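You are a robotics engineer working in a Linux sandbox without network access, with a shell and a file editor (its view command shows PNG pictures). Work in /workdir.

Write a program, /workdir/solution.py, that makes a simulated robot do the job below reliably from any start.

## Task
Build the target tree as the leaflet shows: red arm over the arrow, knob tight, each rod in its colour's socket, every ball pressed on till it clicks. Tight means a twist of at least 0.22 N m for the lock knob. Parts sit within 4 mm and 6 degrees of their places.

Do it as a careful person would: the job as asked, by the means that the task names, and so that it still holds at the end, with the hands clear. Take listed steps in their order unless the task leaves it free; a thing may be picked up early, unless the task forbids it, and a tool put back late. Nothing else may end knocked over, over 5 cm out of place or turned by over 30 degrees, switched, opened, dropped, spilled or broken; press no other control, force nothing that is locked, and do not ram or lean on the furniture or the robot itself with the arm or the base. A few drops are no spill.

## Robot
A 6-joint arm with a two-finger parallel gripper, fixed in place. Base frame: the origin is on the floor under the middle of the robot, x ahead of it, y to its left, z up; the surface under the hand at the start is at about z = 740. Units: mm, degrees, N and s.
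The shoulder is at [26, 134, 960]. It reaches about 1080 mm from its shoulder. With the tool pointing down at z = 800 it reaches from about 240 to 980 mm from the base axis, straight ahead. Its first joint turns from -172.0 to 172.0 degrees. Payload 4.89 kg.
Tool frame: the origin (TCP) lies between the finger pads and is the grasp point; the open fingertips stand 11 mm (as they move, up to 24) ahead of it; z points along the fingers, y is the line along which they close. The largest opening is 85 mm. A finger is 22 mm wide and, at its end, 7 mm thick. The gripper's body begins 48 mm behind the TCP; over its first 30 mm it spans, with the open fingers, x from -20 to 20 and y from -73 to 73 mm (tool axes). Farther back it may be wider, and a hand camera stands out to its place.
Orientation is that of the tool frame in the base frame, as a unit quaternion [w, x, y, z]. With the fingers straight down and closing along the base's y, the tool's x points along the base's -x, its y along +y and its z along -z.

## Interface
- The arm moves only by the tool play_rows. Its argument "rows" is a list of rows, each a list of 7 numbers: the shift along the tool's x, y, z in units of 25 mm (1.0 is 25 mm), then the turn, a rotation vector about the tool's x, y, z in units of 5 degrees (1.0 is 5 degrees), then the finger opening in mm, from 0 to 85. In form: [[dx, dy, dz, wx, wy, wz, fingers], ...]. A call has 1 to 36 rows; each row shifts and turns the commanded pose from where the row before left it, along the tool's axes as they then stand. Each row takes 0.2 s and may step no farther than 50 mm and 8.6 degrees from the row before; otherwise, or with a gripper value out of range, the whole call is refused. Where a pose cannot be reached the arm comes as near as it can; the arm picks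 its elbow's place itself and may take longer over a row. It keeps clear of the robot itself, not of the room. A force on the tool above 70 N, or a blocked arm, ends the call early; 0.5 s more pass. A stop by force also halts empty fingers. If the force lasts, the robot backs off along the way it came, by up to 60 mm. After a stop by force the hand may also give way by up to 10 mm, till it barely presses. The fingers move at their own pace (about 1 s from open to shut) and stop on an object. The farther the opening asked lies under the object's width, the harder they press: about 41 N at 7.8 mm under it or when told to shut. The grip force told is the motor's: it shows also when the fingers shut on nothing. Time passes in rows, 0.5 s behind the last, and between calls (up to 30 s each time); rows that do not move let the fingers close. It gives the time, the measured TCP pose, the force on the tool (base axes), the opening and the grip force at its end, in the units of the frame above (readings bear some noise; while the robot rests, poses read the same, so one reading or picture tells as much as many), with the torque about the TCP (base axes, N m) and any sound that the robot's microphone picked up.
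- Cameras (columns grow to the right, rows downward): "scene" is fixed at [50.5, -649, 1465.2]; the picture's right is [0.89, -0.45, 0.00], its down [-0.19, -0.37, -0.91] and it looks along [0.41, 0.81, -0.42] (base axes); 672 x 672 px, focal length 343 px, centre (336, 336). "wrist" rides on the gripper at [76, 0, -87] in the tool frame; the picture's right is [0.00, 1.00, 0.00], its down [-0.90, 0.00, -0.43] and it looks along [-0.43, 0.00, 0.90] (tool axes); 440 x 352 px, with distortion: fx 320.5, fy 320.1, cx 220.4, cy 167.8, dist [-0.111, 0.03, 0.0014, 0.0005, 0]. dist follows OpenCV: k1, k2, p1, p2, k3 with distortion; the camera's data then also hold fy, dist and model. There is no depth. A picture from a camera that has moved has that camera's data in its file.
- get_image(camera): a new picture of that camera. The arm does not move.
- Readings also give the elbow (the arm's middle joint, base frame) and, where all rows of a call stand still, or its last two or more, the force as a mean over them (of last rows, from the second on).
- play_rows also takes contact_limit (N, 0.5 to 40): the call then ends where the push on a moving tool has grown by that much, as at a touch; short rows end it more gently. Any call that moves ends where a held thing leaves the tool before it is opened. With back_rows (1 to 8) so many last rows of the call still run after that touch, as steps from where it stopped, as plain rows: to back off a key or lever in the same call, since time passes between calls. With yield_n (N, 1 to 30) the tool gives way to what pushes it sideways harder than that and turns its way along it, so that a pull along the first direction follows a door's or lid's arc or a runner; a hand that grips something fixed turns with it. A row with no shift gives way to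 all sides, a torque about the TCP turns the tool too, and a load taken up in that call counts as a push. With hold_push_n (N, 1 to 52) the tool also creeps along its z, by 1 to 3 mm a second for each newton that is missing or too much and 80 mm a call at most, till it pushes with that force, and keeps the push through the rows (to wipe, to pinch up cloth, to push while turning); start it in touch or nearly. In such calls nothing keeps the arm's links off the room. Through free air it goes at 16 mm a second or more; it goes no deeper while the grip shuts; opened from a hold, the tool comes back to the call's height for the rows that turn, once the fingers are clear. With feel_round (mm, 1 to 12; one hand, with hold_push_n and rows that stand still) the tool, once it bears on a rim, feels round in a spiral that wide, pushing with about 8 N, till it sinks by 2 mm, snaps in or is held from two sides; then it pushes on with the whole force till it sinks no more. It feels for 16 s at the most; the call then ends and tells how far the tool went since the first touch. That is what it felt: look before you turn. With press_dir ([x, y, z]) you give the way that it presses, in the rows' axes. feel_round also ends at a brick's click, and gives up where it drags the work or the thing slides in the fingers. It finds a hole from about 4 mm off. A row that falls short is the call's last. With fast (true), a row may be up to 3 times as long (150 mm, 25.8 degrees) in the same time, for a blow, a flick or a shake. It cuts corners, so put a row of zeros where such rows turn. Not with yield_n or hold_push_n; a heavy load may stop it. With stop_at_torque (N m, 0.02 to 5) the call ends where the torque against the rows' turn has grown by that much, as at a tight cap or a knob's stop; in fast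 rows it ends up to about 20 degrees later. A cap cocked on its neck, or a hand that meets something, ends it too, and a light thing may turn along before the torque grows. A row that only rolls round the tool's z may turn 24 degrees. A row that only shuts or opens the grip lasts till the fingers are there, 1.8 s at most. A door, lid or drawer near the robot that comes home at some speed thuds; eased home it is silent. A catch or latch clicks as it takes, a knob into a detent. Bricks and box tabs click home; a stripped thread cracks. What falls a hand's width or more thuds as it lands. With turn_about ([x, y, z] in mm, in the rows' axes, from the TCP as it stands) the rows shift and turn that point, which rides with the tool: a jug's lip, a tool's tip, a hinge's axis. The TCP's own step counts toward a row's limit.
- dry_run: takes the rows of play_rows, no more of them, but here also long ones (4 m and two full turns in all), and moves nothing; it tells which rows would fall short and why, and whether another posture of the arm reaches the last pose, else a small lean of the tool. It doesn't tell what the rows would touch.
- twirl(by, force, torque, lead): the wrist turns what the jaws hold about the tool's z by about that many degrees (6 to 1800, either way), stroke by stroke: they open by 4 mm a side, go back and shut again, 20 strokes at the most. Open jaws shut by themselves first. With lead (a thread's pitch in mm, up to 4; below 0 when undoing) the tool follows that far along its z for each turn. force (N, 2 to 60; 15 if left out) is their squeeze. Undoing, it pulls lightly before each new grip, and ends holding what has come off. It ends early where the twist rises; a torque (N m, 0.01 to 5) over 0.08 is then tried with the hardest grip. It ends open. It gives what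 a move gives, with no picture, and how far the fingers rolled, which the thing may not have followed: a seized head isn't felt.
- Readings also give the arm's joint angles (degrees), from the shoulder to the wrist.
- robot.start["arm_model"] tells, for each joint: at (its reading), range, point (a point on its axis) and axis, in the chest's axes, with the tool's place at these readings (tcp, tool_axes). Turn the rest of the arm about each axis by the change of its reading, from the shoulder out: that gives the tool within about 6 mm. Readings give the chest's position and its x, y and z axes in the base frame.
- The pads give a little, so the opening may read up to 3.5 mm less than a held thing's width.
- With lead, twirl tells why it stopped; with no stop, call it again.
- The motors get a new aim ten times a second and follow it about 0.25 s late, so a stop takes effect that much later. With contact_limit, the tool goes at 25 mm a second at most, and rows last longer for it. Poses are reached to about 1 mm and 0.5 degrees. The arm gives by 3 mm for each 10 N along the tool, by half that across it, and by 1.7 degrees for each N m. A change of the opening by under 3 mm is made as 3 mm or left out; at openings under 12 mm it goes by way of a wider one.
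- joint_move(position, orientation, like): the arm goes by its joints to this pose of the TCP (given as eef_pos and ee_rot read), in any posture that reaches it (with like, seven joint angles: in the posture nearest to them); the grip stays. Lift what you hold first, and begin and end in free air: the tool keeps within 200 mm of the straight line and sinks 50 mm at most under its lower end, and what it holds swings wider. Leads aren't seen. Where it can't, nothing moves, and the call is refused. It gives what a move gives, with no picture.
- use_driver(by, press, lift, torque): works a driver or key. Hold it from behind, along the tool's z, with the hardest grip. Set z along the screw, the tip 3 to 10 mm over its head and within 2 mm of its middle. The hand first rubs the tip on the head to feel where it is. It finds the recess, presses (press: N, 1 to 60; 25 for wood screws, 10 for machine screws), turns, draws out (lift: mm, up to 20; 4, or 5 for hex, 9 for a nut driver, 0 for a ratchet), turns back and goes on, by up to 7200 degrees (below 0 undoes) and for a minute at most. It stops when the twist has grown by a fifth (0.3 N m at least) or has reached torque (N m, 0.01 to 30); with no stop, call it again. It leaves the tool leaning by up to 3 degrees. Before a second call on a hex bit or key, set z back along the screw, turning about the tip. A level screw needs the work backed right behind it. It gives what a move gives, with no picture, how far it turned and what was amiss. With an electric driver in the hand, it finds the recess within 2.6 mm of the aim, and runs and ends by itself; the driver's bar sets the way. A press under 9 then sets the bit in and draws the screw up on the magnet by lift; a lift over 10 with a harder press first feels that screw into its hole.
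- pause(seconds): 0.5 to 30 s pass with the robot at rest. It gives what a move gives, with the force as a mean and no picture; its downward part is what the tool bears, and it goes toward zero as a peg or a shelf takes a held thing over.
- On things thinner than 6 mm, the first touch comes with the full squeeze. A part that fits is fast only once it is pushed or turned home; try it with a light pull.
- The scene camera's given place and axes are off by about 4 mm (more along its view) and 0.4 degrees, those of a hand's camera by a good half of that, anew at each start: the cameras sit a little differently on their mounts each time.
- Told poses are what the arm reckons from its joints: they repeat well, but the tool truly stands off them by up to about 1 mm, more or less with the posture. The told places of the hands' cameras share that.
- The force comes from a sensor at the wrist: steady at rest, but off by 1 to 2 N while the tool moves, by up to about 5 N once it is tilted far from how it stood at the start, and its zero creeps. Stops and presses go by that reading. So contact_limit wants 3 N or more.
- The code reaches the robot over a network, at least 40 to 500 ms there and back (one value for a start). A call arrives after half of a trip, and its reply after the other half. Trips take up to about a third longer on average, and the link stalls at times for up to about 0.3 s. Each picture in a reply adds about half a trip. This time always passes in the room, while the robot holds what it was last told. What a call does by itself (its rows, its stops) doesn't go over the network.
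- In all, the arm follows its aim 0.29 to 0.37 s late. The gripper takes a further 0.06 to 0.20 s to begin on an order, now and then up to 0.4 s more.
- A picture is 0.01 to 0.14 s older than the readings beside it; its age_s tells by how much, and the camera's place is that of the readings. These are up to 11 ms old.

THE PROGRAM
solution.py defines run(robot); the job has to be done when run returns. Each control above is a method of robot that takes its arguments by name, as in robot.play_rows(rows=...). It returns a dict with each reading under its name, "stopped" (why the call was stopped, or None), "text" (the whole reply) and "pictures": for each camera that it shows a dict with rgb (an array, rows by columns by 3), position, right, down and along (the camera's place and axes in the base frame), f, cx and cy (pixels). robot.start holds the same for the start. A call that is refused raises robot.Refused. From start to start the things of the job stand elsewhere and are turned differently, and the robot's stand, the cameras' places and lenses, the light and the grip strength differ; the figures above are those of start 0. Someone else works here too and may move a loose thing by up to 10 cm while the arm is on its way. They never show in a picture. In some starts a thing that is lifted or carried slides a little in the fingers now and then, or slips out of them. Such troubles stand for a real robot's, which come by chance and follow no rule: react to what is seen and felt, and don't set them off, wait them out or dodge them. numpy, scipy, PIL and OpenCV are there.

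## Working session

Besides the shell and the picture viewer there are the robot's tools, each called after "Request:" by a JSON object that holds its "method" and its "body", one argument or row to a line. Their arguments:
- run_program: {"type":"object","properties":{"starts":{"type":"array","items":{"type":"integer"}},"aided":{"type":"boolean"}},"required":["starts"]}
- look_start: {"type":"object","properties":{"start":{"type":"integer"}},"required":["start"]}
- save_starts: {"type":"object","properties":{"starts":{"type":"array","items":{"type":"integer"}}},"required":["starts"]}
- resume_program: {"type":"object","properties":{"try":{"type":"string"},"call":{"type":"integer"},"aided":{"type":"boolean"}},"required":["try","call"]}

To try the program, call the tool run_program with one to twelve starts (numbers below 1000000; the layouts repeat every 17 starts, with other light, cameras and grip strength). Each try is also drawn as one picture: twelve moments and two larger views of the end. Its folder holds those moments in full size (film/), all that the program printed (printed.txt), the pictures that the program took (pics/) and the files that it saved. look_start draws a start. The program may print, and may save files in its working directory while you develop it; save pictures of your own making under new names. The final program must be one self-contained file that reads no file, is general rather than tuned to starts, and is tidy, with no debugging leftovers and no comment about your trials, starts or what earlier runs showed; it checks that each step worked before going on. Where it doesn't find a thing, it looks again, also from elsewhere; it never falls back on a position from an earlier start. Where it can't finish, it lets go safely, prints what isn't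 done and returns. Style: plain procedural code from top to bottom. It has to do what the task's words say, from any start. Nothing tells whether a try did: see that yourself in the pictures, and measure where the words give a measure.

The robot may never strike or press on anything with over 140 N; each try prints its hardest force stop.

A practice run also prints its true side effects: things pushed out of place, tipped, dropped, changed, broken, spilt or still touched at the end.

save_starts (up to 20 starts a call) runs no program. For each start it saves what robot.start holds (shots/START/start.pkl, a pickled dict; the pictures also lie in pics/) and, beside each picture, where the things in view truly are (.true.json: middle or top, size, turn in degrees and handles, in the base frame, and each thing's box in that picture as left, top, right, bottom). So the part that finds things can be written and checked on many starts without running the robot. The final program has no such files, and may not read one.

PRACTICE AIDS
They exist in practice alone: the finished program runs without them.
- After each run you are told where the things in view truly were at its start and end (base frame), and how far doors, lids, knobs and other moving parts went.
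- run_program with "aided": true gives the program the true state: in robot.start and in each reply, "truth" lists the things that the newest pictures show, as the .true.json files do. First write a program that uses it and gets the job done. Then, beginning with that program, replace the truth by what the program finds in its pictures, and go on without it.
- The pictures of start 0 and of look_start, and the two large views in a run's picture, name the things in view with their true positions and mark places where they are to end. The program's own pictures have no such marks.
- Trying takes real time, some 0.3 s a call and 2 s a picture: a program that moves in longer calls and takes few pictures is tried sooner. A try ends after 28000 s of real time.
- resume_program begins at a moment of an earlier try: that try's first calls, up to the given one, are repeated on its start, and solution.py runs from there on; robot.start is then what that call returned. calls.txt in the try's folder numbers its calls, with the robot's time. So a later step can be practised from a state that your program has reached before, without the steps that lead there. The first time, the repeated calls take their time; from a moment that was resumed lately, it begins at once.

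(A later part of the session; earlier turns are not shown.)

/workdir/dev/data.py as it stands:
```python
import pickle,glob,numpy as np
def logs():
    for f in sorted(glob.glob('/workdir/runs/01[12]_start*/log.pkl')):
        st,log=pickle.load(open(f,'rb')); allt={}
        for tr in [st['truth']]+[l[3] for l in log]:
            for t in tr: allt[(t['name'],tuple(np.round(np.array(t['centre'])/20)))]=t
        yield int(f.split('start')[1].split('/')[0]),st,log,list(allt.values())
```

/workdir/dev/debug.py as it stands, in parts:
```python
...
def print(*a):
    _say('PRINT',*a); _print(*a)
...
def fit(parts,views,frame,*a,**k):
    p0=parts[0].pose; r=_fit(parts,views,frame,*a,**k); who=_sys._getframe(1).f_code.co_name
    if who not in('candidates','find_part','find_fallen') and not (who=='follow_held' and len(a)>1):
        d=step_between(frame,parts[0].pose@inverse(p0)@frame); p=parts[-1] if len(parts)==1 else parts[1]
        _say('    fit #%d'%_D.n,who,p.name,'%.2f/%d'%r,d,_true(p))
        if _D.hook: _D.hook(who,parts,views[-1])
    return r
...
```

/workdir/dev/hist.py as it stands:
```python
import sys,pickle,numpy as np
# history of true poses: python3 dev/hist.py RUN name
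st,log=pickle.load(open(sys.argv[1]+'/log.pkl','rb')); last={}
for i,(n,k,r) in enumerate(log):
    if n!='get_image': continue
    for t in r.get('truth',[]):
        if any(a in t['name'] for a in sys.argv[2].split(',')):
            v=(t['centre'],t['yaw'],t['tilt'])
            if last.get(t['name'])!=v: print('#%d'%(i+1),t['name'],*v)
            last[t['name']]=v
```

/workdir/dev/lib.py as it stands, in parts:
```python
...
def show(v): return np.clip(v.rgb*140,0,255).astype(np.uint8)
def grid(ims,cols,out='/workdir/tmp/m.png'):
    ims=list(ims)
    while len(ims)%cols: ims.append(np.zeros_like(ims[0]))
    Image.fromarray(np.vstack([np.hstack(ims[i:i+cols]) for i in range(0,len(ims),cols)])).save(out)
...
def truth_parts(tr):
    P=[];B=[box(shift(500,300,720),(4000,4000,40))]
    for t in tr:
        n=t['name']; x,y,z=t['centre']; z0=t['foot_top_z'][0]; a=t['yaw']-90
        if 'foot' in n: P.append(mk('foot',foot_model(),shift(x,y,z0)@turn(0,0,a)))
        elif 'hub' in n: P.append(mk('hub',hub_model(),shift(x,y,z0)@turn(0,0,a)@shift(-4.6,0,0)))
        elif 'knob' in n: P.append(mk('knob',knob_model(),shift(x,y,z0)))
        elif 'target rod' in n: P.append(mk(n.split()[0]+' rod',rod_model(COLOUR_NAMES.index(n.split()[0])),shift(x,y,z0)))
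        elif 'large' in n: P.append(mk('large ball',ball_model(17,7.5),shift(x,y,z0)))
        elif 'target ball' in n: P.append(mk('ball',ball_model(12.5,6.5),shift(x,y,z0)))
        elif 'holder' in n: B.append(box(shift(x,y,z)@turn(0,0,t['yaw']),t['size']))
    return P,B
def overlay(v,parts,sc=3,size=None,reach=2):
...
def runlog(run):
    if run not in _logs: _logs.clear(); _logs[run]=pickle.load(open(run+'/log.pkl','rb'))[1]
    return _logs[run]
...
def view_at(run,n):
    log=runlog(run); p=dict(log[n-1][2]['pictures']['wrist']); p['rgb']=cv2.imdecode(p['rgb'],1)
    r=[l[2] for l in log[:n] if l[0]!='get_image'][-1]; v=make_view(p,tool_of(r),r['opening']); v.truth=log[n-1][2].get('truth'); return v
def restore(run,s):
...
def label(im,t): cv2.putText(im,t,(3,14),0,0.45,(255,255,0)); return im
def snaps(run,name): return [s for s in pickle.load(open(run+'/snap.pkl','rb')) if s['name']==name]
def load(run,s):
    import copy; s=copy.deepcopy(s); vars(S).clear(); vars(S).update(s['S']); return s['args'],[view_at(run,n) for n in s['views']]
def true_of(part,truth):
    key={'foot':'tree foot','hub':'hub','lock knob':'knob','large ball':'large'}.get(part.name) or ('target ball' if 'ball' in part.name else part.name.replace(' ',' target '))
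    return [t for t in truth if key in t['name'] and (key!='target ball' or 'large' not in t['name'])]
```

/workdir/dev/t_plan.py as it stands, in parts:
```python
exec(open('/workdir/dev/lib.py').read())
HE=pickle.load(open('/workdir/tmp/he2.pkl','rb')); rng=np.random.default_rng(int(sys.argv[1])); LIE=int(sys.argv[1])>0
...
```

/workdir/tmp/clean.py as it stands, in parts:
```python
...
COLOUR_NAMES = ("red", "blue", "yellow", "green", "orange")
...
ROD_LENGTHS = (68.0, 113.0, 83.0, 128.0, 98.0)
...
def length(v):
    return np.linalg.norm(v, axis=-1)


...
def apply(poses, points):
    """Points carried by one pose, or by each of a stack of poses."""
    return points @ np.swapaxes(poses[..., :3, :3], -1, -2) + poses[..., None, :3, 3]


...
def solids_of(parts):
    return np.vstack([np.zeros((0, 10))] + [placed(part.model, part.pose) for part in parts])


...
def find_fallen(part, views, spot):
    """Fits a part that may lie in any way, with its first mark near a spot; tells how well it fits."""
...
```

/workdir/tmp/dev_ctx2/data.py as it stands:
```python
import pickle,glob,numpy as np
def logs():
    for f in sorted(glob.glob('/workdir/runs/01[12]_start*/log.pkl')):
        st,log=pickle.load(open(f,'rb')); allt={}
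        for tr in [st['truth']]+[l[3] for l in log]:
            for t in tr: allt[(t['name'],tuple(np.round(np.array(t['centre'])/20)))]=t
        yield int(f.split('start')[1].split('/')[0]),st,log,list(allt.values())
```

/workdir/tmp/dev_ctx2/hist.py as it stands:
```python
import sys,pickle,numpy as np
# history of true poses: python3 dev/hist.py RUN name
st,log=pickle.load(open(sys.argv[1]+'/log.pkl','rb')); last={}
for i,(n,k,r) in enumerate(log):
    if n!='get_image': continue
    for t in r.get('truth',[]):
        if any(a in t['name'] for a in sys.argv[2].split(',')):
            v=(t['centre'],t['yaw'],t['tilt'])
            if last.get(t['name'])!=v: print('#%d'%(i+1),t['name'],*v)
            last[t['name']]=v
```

```bash
cd /workdir && cat > dev/t_fallen.py <<'E'
exec(open('/workdir/dev/lib.py').read())
# python3 dev/t_fallen.py kind RUNS: refits every find_fallen case
ims=[]
for run in sys.argv[2:]:
    for s in snaps(run,'find_fallen'):
        if sys.argv[1] not in s['args'][0].kind and sys.argv[1]!='all': continue
        (part,_,spot),views=load(run,s); t0=time.time(); r=find_fallen(part,views,spot)
        ts=true_of(part,sum((v.truth for v in views),[])); msg='-'
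        if ts and part.pose is not None:
            sol=solids_of([part]); L={'hub':33,'lock knob':48,'large ball':41}.get(part.name) or (32 if 'ball' in part.name else ROD_LENGTHS[COLOUR_NAMES.index(part.name.split()[0])])
            c=apply(part.pose,np.array([[4.2*(part.name=='hub'),0,L/2]]))[0]; t=min(ts,key=lambda t:length(c-t['centre'])); e=c-t['centre']; tilt=np.degrees(np.arccos(np.clip(part.pose[2,2],-1,1)))
            bad=length(e)>2.5 or abs(tilt-t['tilt'])>6
            msg='err%s tilt %.0f/%s %s'%(e.round(1),tilt,t['tilt'],'BAD' if bad else '')
            if bad and len(ims)<12: ims+=[label(overlay(v,[part],3,330),'%s #%d'%(run[-2:],v.n)) for v in views]
        if 'BAD' in msg or r<0.6: print(run[-2:],s['n'],part.name[:18],'%.2f'%r,msg,'%.1fs'%(time.time()-t0))
        else: print('.',end='')
if ims: grid(ims,6 if len(ims)>6 else 3)
E
OMP_NUM_THREADS=1 python3 dev/t_fallen.py ball runs/016_start2[578]
```

```text
..Traceback (most recent call last):
  File "/workdir/dev/t_fallen.py", line 14, in <module>
    if bad and len(ims)<12: ims+=[label(overlay(v,[part],3,330),'%s #%d'%(run[-2:],v.n)) for v in views]
                                                                                   ^^^
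AttributeError: 'types.SimpleNamespace' object has no attribute 'n'
```

View /workdir/tmp/m.png

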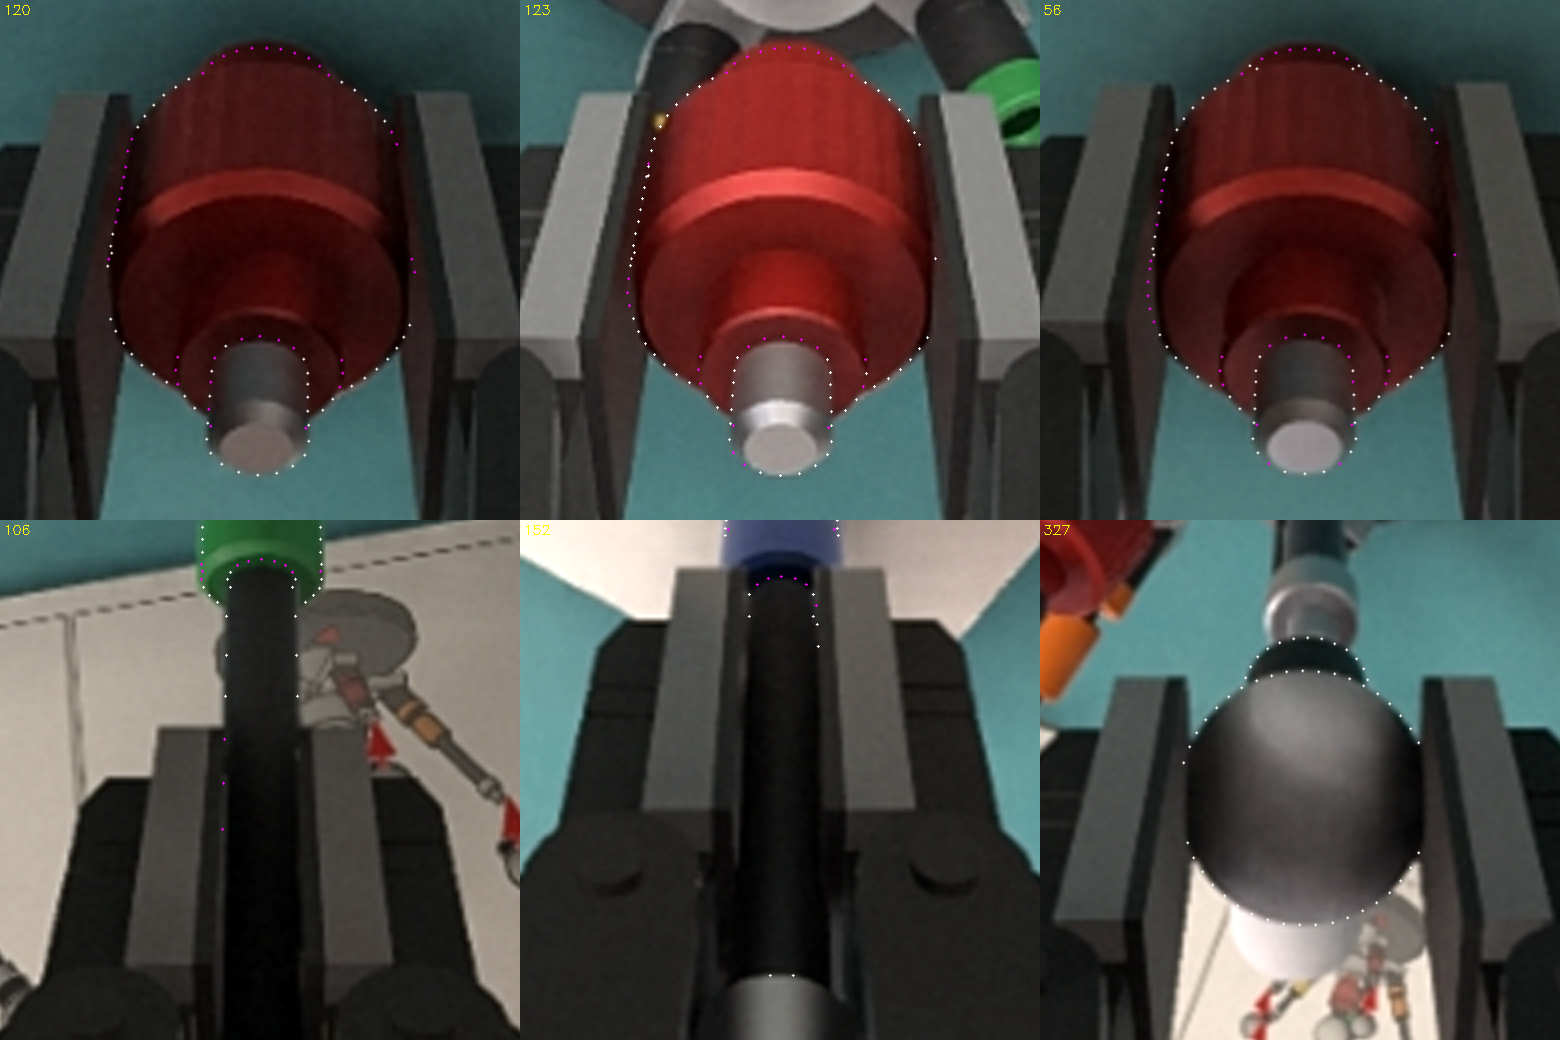

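```bash
cd /workdir && sed -i "s/v.truth=log\[n-1\]\[2\].get('truth'); return v/v.truth=log[n-1][2].get('truth'); v.n=n; return v/" dev/lib.py && OMP_NUM_THREADS=1 python3 dev/t_fallen.py ball runs/016_start2[578]
```

```text
..25 205 large ball 0.90 err[-3.6 -4.5 -0.7] tilt 56/70 BAD 0.3s
..25 637 ball for the blue  0.99 err[ 0.4 -0.5 -0.2] tilt 8/0 BAD 0.3s
25 675 ball for the blue  0.95 err[-0.  -1.  -0.3] tilt 7/0 BAD 0.3s
25 702 ball for the green 0.97 err[-0.2 -1.3 -0.2] tilt 11/0 BAD 0.3s
......27 621 ball for the orang 0.95 err[1.8 1.3 0.4] tilt 37/0 BAD 0.3s
27 648 ball for the orang 0.96 err[2.1 1.  0.5] tilt 37/0 BAD 0.3s
.27 694 ball for the blue  0.98 err[ 0.6 -0.   0.1] tilt 8/0 BAD 0.3s
..28 187 large ball 0.93 err[-3.7  4.3  0.8] tilt 72/70 BAD 0.3s
28 218 large ball 0.91 err[-3.4  4.5  0.8] tilt 72/70 BAD 0.3s
....
```

```bash
cd /workdir && sed -i "s/abs(tilt-t\['tilt'\])>6/abs(tilt-t['tilt'])>12/" dev/t_fallen.py && OMP_NUM_THREADS=1 python3 dev/t_fallen.py ball runs/016_start2[578] > /dev/null
```

```text
(no output)
```

View /workdir/tmp/m.png

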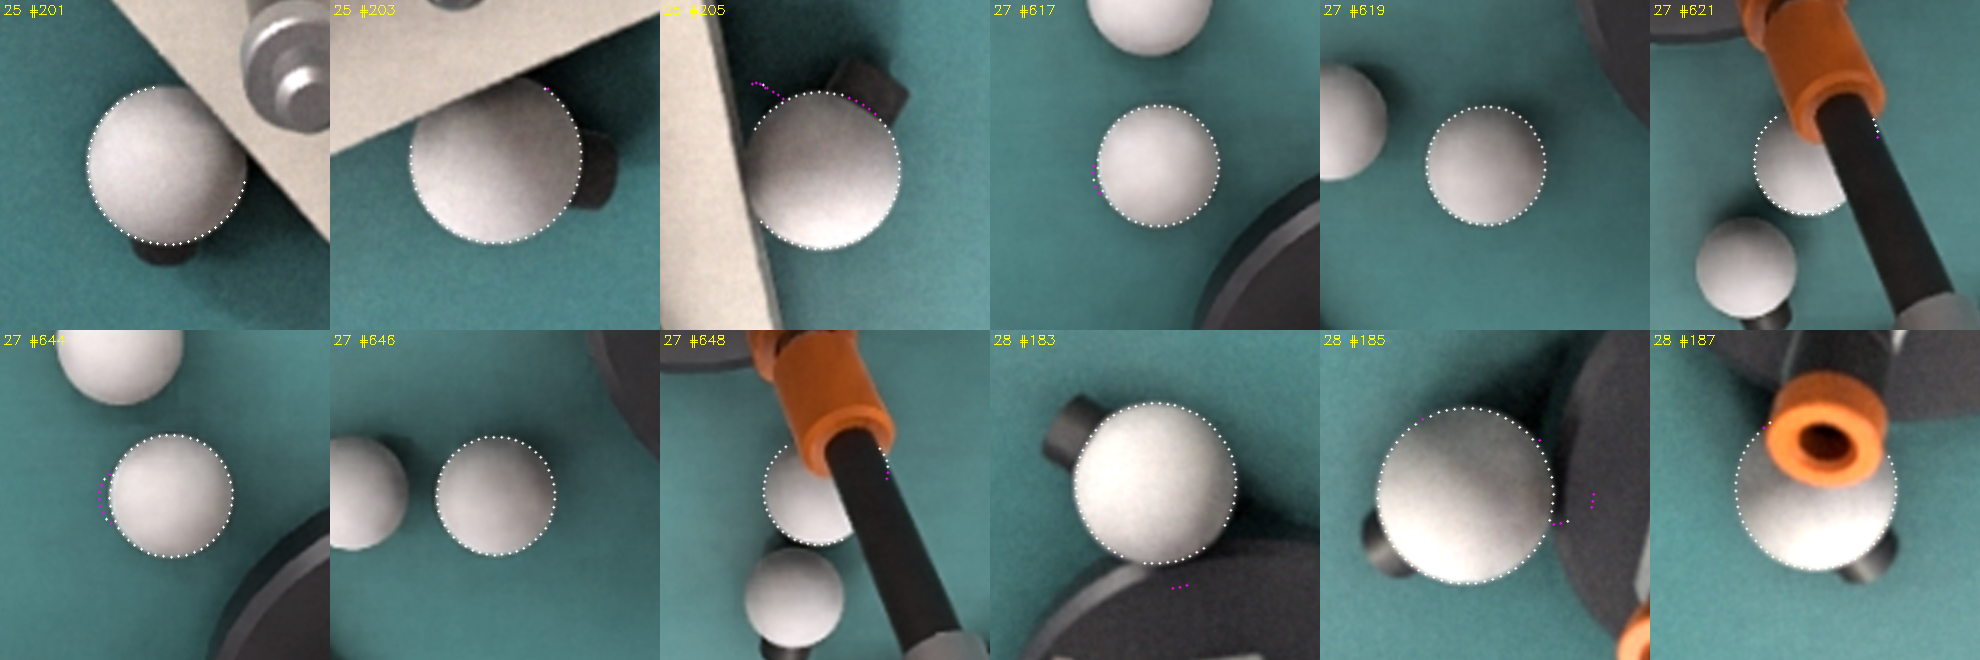

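```bash
cd /workdir && grep -n -A42 "DROP lock" runs/016_start26/debug.txt | grep -v "travel [0-9]* *t.*o 8[45]" | cut -c1-210; python3 dev/hist.py runs/016_start26 knob
```

```text
66:DROP lock knob 15 16
67-  #60 line_up 1  t 118.3 [572.2, 363.4, 897.2] F [0.2, -0.5, -0.9] o 0.0 seat[-0.4 -0.1 46. ] mean force: [0.14, -0.54, -0.81]
68-PRINT the lock knob slipped out of the fingers
69-  #61 straight 6 {'contact_limit': 15} t 120.7 [571.9, 364.1, 937.2] F [-0.3, -0.6, -0.3] o 0.0  
70-SURVEY 
81-FIND_ALL 
82-    find_all 6.5s [('foot', [572.0, 364.0, 740.0]), ('hub', [572.0, 364.0, 785.0]), ('lock knob', None), ('arge ball', [845.0, 7.0, 740.0]), ('green rod', [856.0, 269.0, 744.0]), ('blue rod', [924.0, 210.0, 
83-SIGHTINGS lock knob
84-    sightings 0.0s [[475.0, 360.0, 754.0], [619.0, 351.0, 812.0]]
88-SIGHTINGS lock knob
89-    sightings 0.0s [[474.0, 360.0, 754.0]]
90-FIND_FALLEN lock knob
91-    find_fallen 0.6s ('0.80', array([474.3, 360.5, 754. ]), 'err[ 0.3  1.1 -0.2] tilt 90.9/90')
95-SIGHTINGS lock knob
96-    sightings 0.0s [[474.0, 361.0, 754.0]]
97-FIND_FALLEN lock knob
98-    find_fallen 0.5s ('0.82', array([474.3, 360.5, 754. ]), 'err[ 0.4  1.2 -0.2] tilt 90.8/90')
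99-PLAN_GRASP lock knob
100-    plan_grasp 0.0s None
101-PLAN_GRASP lock knob
102-    plan_grasp 0.3s None
103-PLAN_GRASP lock knob
104-    plan_grasp 0.2s ('lean -90 h21 bite 4 o44', 'roll -13 tilt 20', 'move')
105-PICK lock knob
106-  #94 travel 15  t 180.4 [471.4, 367.1, 856.3] F [-0.1, -1.0, -0.5] o 44.1  
107-    fit #95 grip lock knob 0.80/131 [-0.2  0.1  0.  -0.   0.  -0.6] err[ 0.3  1.3 -0.2] tilt 90.8/90
108-  #96 straight 1  t 181.5 [470.3, 366.2, 849.4] F [-0.4, -0.5, -0.8] o 44.1  
#3 lock knob [438.0, 448.0, 764.0] 64.0 0
#63 lock knob [477.0, 363.0, 754.0] 139.0 90
#101 lock knob [476.0, 364.0, 754.0] 138.0 90
#109 lock knob [407.0, 420.0, 754.0] 138.0 90
#125 lock knob [336.0, 152.0, 14.0] -30.0 90
```

```bash
cd /workdir && grep -n -A150 "DROP blue" runs/016_start29/debug.txt | grep -v "travel [0-9]* *t.*o 8[45]" | cut -c1-210; python3 dev/hist.py runs/016_start29 "blue" | tail -20
```

```text
331:DROP blue rod 11 14
332-  #302 line_up 1  t 715.1 [684.8, 533.5, 912.1] F [0.6, -1.0, 0.7] o 0.0 seat[-0.4  0.5 55.8] mean force: [0.73, -0.99, 0.59]
333-PRINT the blue rod slipped out of the fingers
334-  #303 straight 6 {'contact_limit': 15} t 717.4 [684.5, 533.8, 952.1] F [0.3, -0.9, 0.2] o 0.0  
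335-SURVEY 
346-FIND_ALL 
347-    find_all 8.4s [('foot', [615.0, 465.0, 740.0]), ('hub', [615.0, 465.0, 785.0]), ('lock knob', [615.0, 465.0, 817.0]), ('arge ball', [615.0, 465.0, 857.0]), ('green rod', [576.0, 459.0, 797.0]), ('blue r
348-SIGHTINGS blue rod
349-    sightings 0.0s [[712.0, 401.0, 748.0]]
353-SIGHTINGS blue rod
354-    sightings 0.0s [[713.0, 403.0, 748.0]]
355-FIND_FALLEN blue rod
356-    find_fallen 0.5s ('0.64', array([712.6, 402.9, 748. ]), 'err[ 1.1 -0.5 -0.6] tilt 91.6/91')
360-SIGHTINGS blue rod
361-    sightings 0.0s [[713.0, 403.0, 748.0]]
362-FIND_FALLEN blue rod
363-    find_fallen 0.5s ('0.63', array([712.7, 402.8, 748. ]), 'err[ 1.1 -0.3 -1.1] tilt 91.6/91')
364-PLAN_GRASP blue rod
365-    plan_grasp 2.6s None
366-PLAN_GRASP blue rod
367-    plan_grasp 2.7s None
368-PLAN_GRASP blue rod
369-    plan_grasp 2.8s None
370-PRINT the blue rod cannot be gripped where it is
371-  #336 straight 6 {'contact_limit': 15} t 791.3 [712.4, 402.6, 888.0] F [0.2, -0.6, -0.1] o 85.1  
372-SURVEY 
381-FIND_ALL 
382-    find_all 7.5s [('foot', [615.0, 465.0, 740.0]), ('hub', [615.0, 465.0, 785.0]), ('lock knob', [615.0, 465.0, 817.0]), ('arge ball', [615.0, 465.0, 857.0]), ('green rod', [575.0, 460.0, 797.0]), ('blue r
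383-SIGHTINGS blue rod
384-    sightings 0.0s [[713.0, 402.0, 748.0]]
388-SIGHTINGS blue rod
389-    sightings 0.0s [[713.0, 403.0, 748.0]]
390-FIND_FALLEN blue rod
391-    find_fallen 1.0s ('0.65', array([712.8, 403.1, 748. ]), 'err[ 1.1 -0.2 -0.9] tilt 91.4/91')
395-SIGHTINGS blue rod
396-    sightings 0.0s [[713.0, 403.0, 748.0]]
397-FIND_FALLEN blue rod
398-    find_fallen 0.6s ('0.67', array([713.2, 403.1, 748. ]), 'err[ 1.  -0.5 -0.5] tilt 91.5/91')
399-PLAN_GRASP blue rod
400-    plan_grasp 2.8s ('lean -80 h101 bite 3 o30', 'roll 18 tilt 11', 'seat')
401-PICK blue rod
402-  #365 travel 13  t 857.5 [784.8, 404.1, 851.3] F [0.7, -1.6, 0.5] o 30.0  
403-    fit #366 grip blue rod 0.71/174 [-0.3 -0.5 -0.   0.  -0.   0. ] err[ 0.7 -1.  -0.5] tilt 91.5/91
404-  #367 straight 1  t 858.7 [784.5, 403.1, 843.0] F [0.6, -1.0, 0.2] o 30.0  
405-  #368 straight 4 {'contact_limit': 8} t 862.5 [783.4, 403.8, 765.6] F [0.8, -1.1, -0.1] o 30.0  
406-    fit #369 grip blue rod 0.66/312 [ 0.2  0.5 -0.   0.  -0.   0.2] err[ 0.9 -0.8 -0.5] tilt 91.5/91
407-  #370 straight 1 {'contact_limit': 8} t 863.6 [785.3, 404.7, 765.6] F [0.5, -0.5, 0.3] o 30.0  
408-  #371 set_fingers 1  t 865.2 [785.4, 404.6, 765.7] F [0.6, -0.4, 0.7] o 10.7  mean force: [0.36, -0.53, 0.42]
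409-    fit #372 follow_held blue rod 0.71/118 [-0.2 -0.2  0.3  0.   0.1 -0.1] err[ 2.  -0.8 -0.8] tilt 91.6/91
410-  #373 straight 5 {'contact_limit': 12} t 868.5 [784.7, 404.4, 805.8] F [0.5, -0.6, -0.6] o 10.7  
411-MOUNT blue rod
412-  #374 travel 16  t 872.5 [683.9, 533.4, 948.4] F [-1.8, -0.6, -2.0] o 10.7 seat[ 0.4  0.5 55.6] 
413-    fit #375 follow_held blue rod 0.78/119 [-0.1 -0.3  0.9  0.   0.4 -0.1] err[1.1 0.3 1.1] tilt 28.2/27
414-    fit #375 follow_carrier hub 0.00/0 [ 0. -0.  0. -0.  0.  0.] err[-0.5 -0.6 -0.5] tilt 0.0/0 yaw 0.2
415-PRINT the tree is not where it was
416-  #376 straight 6 {'contact_limit': 15} t 875.1 [684.3, 533.8, 988.7] F [-2.5, -0.4, -1.5] o 10.7  
417-SURVEY 
418-  #377 travel 16  t 879.0 [117.9, 635.5, 1080.9] F [0.6, -1.0, 0.4] o 10.7  
419-  #379 travel 7  t 881.4 [275.1, 473.1, 1080.8] F [-0.4, -0.8, 0.0] o 10.7  
420-  #381 travel 7  t 883.8 [432.5, 309.8, 1080.1] F [0.2, -0.5, -0.1] o 10.7  
421-  #383 travel 7  t 886.2 [589.6, 149.0, 1079.2] F [-0.2, -0.8, -0.2] o 10.7  
422-  #385 travel 7  t 888.5 [747.0, -13.3, 1079.4] F [-0.4, -0.6, 0.7] o 10.7  
423-  #387 travel 6  t 890.7 [852.1, 135.6, 1080.4] F [0.1, -1.1, 0.5] o 10.7  
424-  #389 travel 6  t 892.8 [754.2, 308.3, 1080.3] F [0.2, -1.8, -0.1] o 10.7  
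425-  #391 travel 7  t 895.2 [597.0, 469.8, 1079.9] F [0.4, -1.1, 0.5] o 10.7  
426-  #393 travel 7  t 897.7 [441.0, 633.5, 1079.2] F [0.6, -0.7, 0.9] o 10.7  
427-  #395 travel 7  t 900.1 [278.7, 775.2, 1080.0] F [0.8, -1.3, 0.3] o 10.7  
428-MOUNT blue rod
429-  #397 travel 14  t 907.8 [684.0, 530.6, 950.0] F [-2.2, -0.3, -1.1] o 10.7 seat[-1.8 -0.8 55.9] 
430-    fit #398 follow_held blue rod 0.79/112 [-0.2  0.2  1.1  0.  -0.2 -0.3] err[0.9 1.1 0.5] tilt 27.3/27
431-    fit #398 follow_carrier hub 0.00/0 [ 0. -0.  0.  0.  0.  0.] err[ 0.2 -1.  -0.5] tilt 0.0/0 yaw -0.2
432-PRINT the tree is not where it was
433-  #399 straight 6 {'contact_limit': 15} t 910.3 [684.1, 531.1, 989.9] F [-2.3, -0.7, -1.9] o 10.7  
434-STAND blue rod
435-PRINT there is no room to set the blue rod down as it is held
436-  #400 straight 6 {'contact_limit': 15} t 912.7 [684.2, 531.3, 1030.0] F [-2.1, -0.5, -2.2] o 10.7  
#3 blue target rod [870.0, 234.0, 800.0] -45.0 0
#299 blue target rod [870.0, 234.0, 801.0] -45.0 0
#305 blue target rod [735.0, 404.0, 747.0] 88.0 91
#372 blue target rod [734.0, 404.0, 747.0] 89.0 91
#375 blue target rod [680.0, 530.0, 894.0] -169.0 27
#378 blue target rod [85.0, 603.0, 1052.0] 151.0 80
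#380 blue target rod [242.0, 441.0, 1052.0] 150.0 80
#382 blue target rod [399.0, 278.0, 1050.0] 151.0 79
#384 blue target rod [556.0, 117.0, 1051.0] 150.0 80
#386 blue target rod [714.0, -45.0, 1050.0] 152.0 79
#388 blue target rod [819.0, 104.0, 1051.0] 151.0 80
#390 blue target rod [721.0, 276.0, 1051.0] 151.0 80
#392 blue target rod [564.0, 438.0, 1051.0] 151.0 80
#394 blue target rod [408.0, 602.0, 1050.0] 151.0 80
#396 blue target rod [245.0, 743.0, 1051.0] 151.0 80
#398 blue target rod [681.0, 527.0, 896.0] -170.0 27
```

```bash
cd /workdir && sed -n 108,135p runs/016_start26/debug.txt | cut -c1-230; cat > tmp/v.py <<'E'
exec(open('/workdir/dev/lib.py').read())
ims=[]
for run,ns in (('runs/016_start26',(89,98,101,109)),('runs/016_start29',(333,369,375))):
    load(run,snaps(run,'find_fallen')[0]); log=runlog(run)
    for n in ns:
        while log[n-1][0]!='get_image': n+=1
        ims.append(label(show(view_at(run,n)),'%s #%d'%(run[-2:],n)))
grid(ims,4)
E
python3 tmp/v.py
```

```text
  #96 straight 1  t 181.5 [470.3, 366.2, 849.4] F [-0.4, -0.5, -0.8] o 44.1  
  #97 straight 4 {'contact_limit': 8} t 185.4 [470.6, 366.9, 772.4] F [-0.7, -0.6, -0.5] o 44.1  
    fit #98 grip lock knob 0.80/246 [-0.  -0.1  0.  -0.   0.   0.1] err[ 0.3  1.2 -0.2] tilt 90.8/90
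  #99 straight 1 {'contact_limit': 8} t 186.5 [470.4, 366.8, 771.2] F [-0.9, -0.6, -0.4] o 44.1  
  #100 set_fingers 1  t 188.1 [470.5, 366.8, 771.3] F [-1.1, -0.5, -0.2] o 27.6  mean force: [-0.92, -0.47, -0.38]
    fit #101 follow_held lock knob 0.75/85 [ 0.1 -0.1 -0.2 -0.  -0.3 -0. ] err[ 0.9  0.4 -0.1] tilt 90.6/90
  #102 straight 4 {'contact_limit': 12} t 190.6 [470.4, 366.8, 811.0] F [-0.3, -0.8, -1.2] o 27.6  
LAY_DOWN lock knob
  #103 travel 4  t 192.5 [402.8, 422.4, 796.6] F [0.0, -0.9, -1.2] o 27.6  
  #104 straight 16 {'contact_limit': 4} t 195.4 [402.2, 422.3, 771.1] F [-0.2, -0.4, 0.7] o 27.6  stopped in row 12: CONTACT
  #105 press 6 {'hold_push_n': 1.5} t 197.4 [402.2, 422.3, 771.1] F [-0.1, -0.6, 0.6] o 27.6  mean force: [-0.17, -0.58, 0.8]
  #106 set_fingers 1  t 198.8 [402.2, 422.3, 771.1] F [-0.3, -0.7, 0.2] o 38.4  mean force: [-0.27, -0.64, 0.32]
  #107 straight 6  t 200.7 [402.4, 422.2, 830.8] F [-0.2, -0.6, -1.1] o 38.4  
  #108 travel 11  t 203.8 [407.4, 418.7, 853.4] F [0.2, -1.2, -0.2] o 38.0  
  #110 travel 11  t 206.9 [407.2, 419.0, 833.7] F [-0.3, -0.8, 0.1] o 38.0  
  #112 travel 12  t 210.5 [407.8, 417.7, 853.7] F [0.1, -0.6, -1.2] o 38.4  
SIGHTINGS lock knob
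    sightings 0.0s [[405.0, 417.0, 754.0]]
FIND_FALLEN lock knob
    find_fallen 0.8s ('0.79', array([404.8, 417.3, 754. ]), 'err[ 0.9  0.8 -0.2] tilt 91.3/90')
PLAN_GRASP lock knob
    plan_grasp 0.3s None
PLAN_GRASP lock knob
    plan_grasp 0.2s ('lean -30 h21 bite 6 o44', 'roll -4 tilt 61', 'rest')
PICK lock knob
  #114 travel 15  t 215.4 [415.4, 430.8, 847.6] F [-0.5, 1.0, -0.1] o 44.5  
    fit #115 grip lock knob 0.73/135 [ 0.   0.2 -0.   0.  -0.   0.5] err[ 0.9  1.1 -0.2] tilt 91.3/90
  #116 straight 1  t 216.6 [416.3, 430.4, 839.6] F [-0.2, 1.8, 0.7] o 44.5  
```

View /workdir/tmp/m.png

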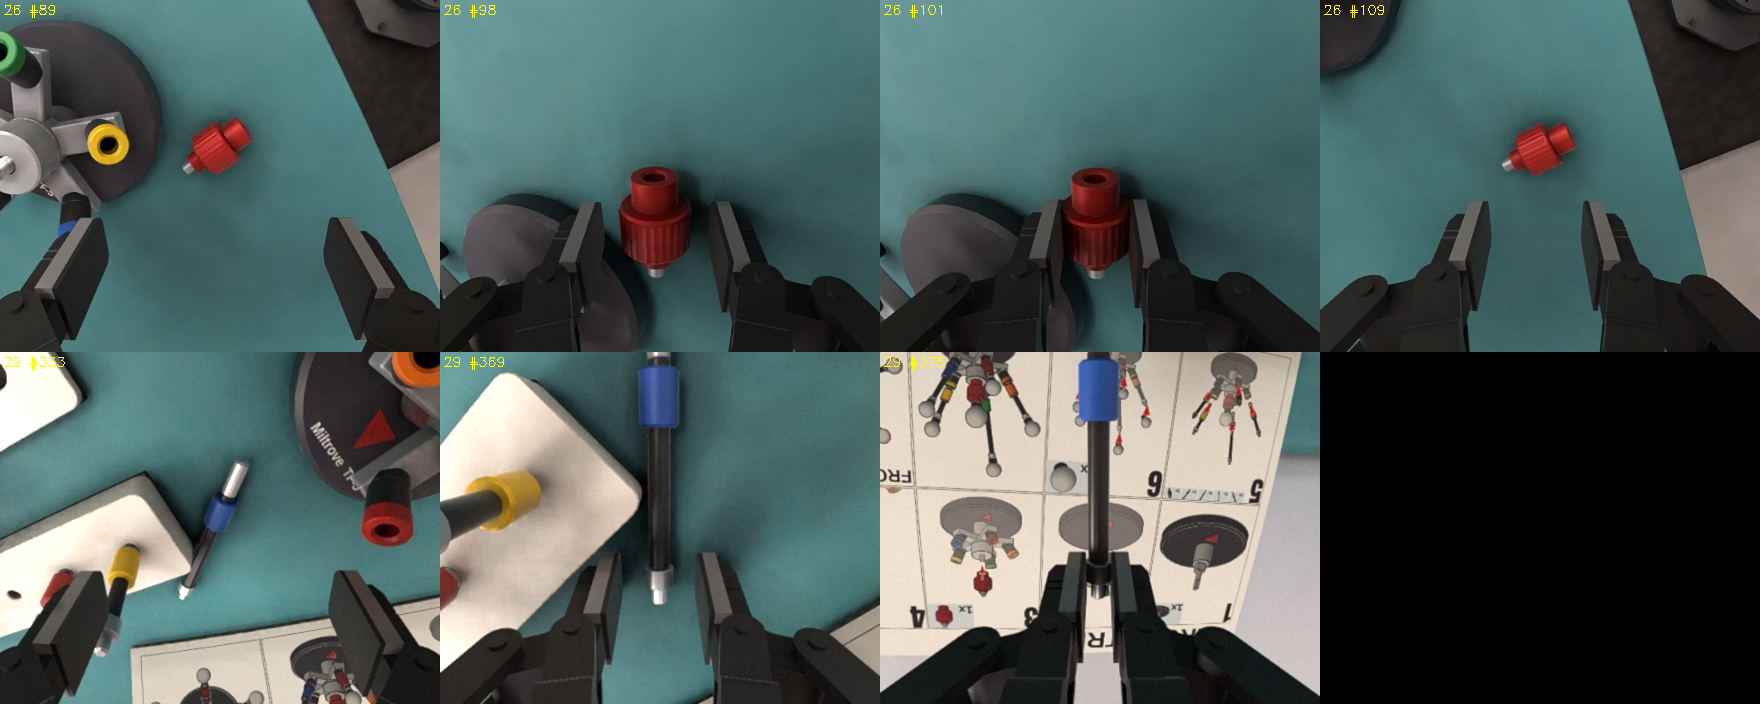

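```bash
cd /workdir && sed -n 135,150p runs/016_start26/debug.txt | cut -c1-260; cat > tmp/v.py <<'E'
exec(open('/workdir/dev/lib.py').read())
ims=[]
for run,ns in (('runs/016_start26',(115,118,121,123)),):
    load(run,snaps(run,'find_fallen')[0]); log=runlog(run)
    for n in ns:
        while log[n-1][0]!='get_image': n+=1
        v=view_at(run,n); ims.append(label(show(v),'%s #%d'%(run[-2:],n))); print(n,[(t['centre'],t['tilt']) for t in v.truth if 'knob' in t['name']])
grid(ims,4)
E
python3 tmp/v.py
```

```text
  #116 straight 1  t 216.6 [416.3, 430.4, 839.6] F [-0.2, 1.8, 0.7] o 44.5  
  #117 straight 4 {'contact_limit': 8} t 220.4 [416.3, 430.3, 762.6] F [-0.3, 1.6, 0.7] o 44.1  
    fit #118 grip lock knob 0.64/260 [ 0.3  0.1 -0.   0.  -0.  -0.5] err[ 1.2  1.1 -0.2] tilt 91.3/90
  #119 straight 1 {'contact_limit': 8} t 221.6 [416.4, 431.1, 761.8] F [-0.7, 1.8, 0.4] o 44.5  
  #120 set_fingers 1  t 223.2 [416.5, 431.1, 762.0] F [-0.6, 1.6, 0.5] o 27.6  mean force: [-0.66, 1.77, 0.37]
    fit #121 follow_held lock knob 0.60/96 [-0.1  0.   0.4 -0.  -0.3  0.1] err[ 0.7  1.2 -0.4] tilt 91.0/90
  #122 straight 5 {'contact_limit': 12} t 226.7 [416.6, 431.3, 801.7] F [-0.2, 1.0, 0.7] o 0.0  stopped in row 5: the held thing left the tool; the commanded pose is now the measured one
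PRINT the lock knob slipped out of the fingers
  #123 straight 6 {'contact_limit': 15} t 229.1 [416.4, 431.3, 841.8] F [-0.6, 1.1, 0.4] o 0.0  heard: thud, thud
SURVEY 
  #124 travel 11  t 232.1 [257.9, 644.2, 1080.8] F [0.7, -0.4, -0.2] o 85.1  
  #126 travel 9  t 234.9 [462.9, 439.5, 1080.6] F [0.4, -0.2, 0.0] o 85.1  
  #128 travel 9  t 237.7 [669.6, 236.8, 1079.5] F [0.0, 0.0, -0.1] o 85.1  
  #130 travel 9  t 240.4 [865.9, 32.1, 1080.2] F [0.2, -0.8, -0.5] o 85.1  
  #132 travel 3  t 242.0 [860.7, 87.8, 1080.5] F [0.3, -0.6, -1.0] o 85.1  
  #134 travel 8  t 244.5 [733.5, 300.8, 1078.5] F [-0.3, -0.8, 0.0] o 85.1  
115 [([407.0, 420.0, 754.0], 90)]
118 [([407.0, 420.0, 754.0], 90)]
121 [([407.0, 420.0, 754.0], 90)]
125 [([336.0, 152.0, 14.0], 90)]
```

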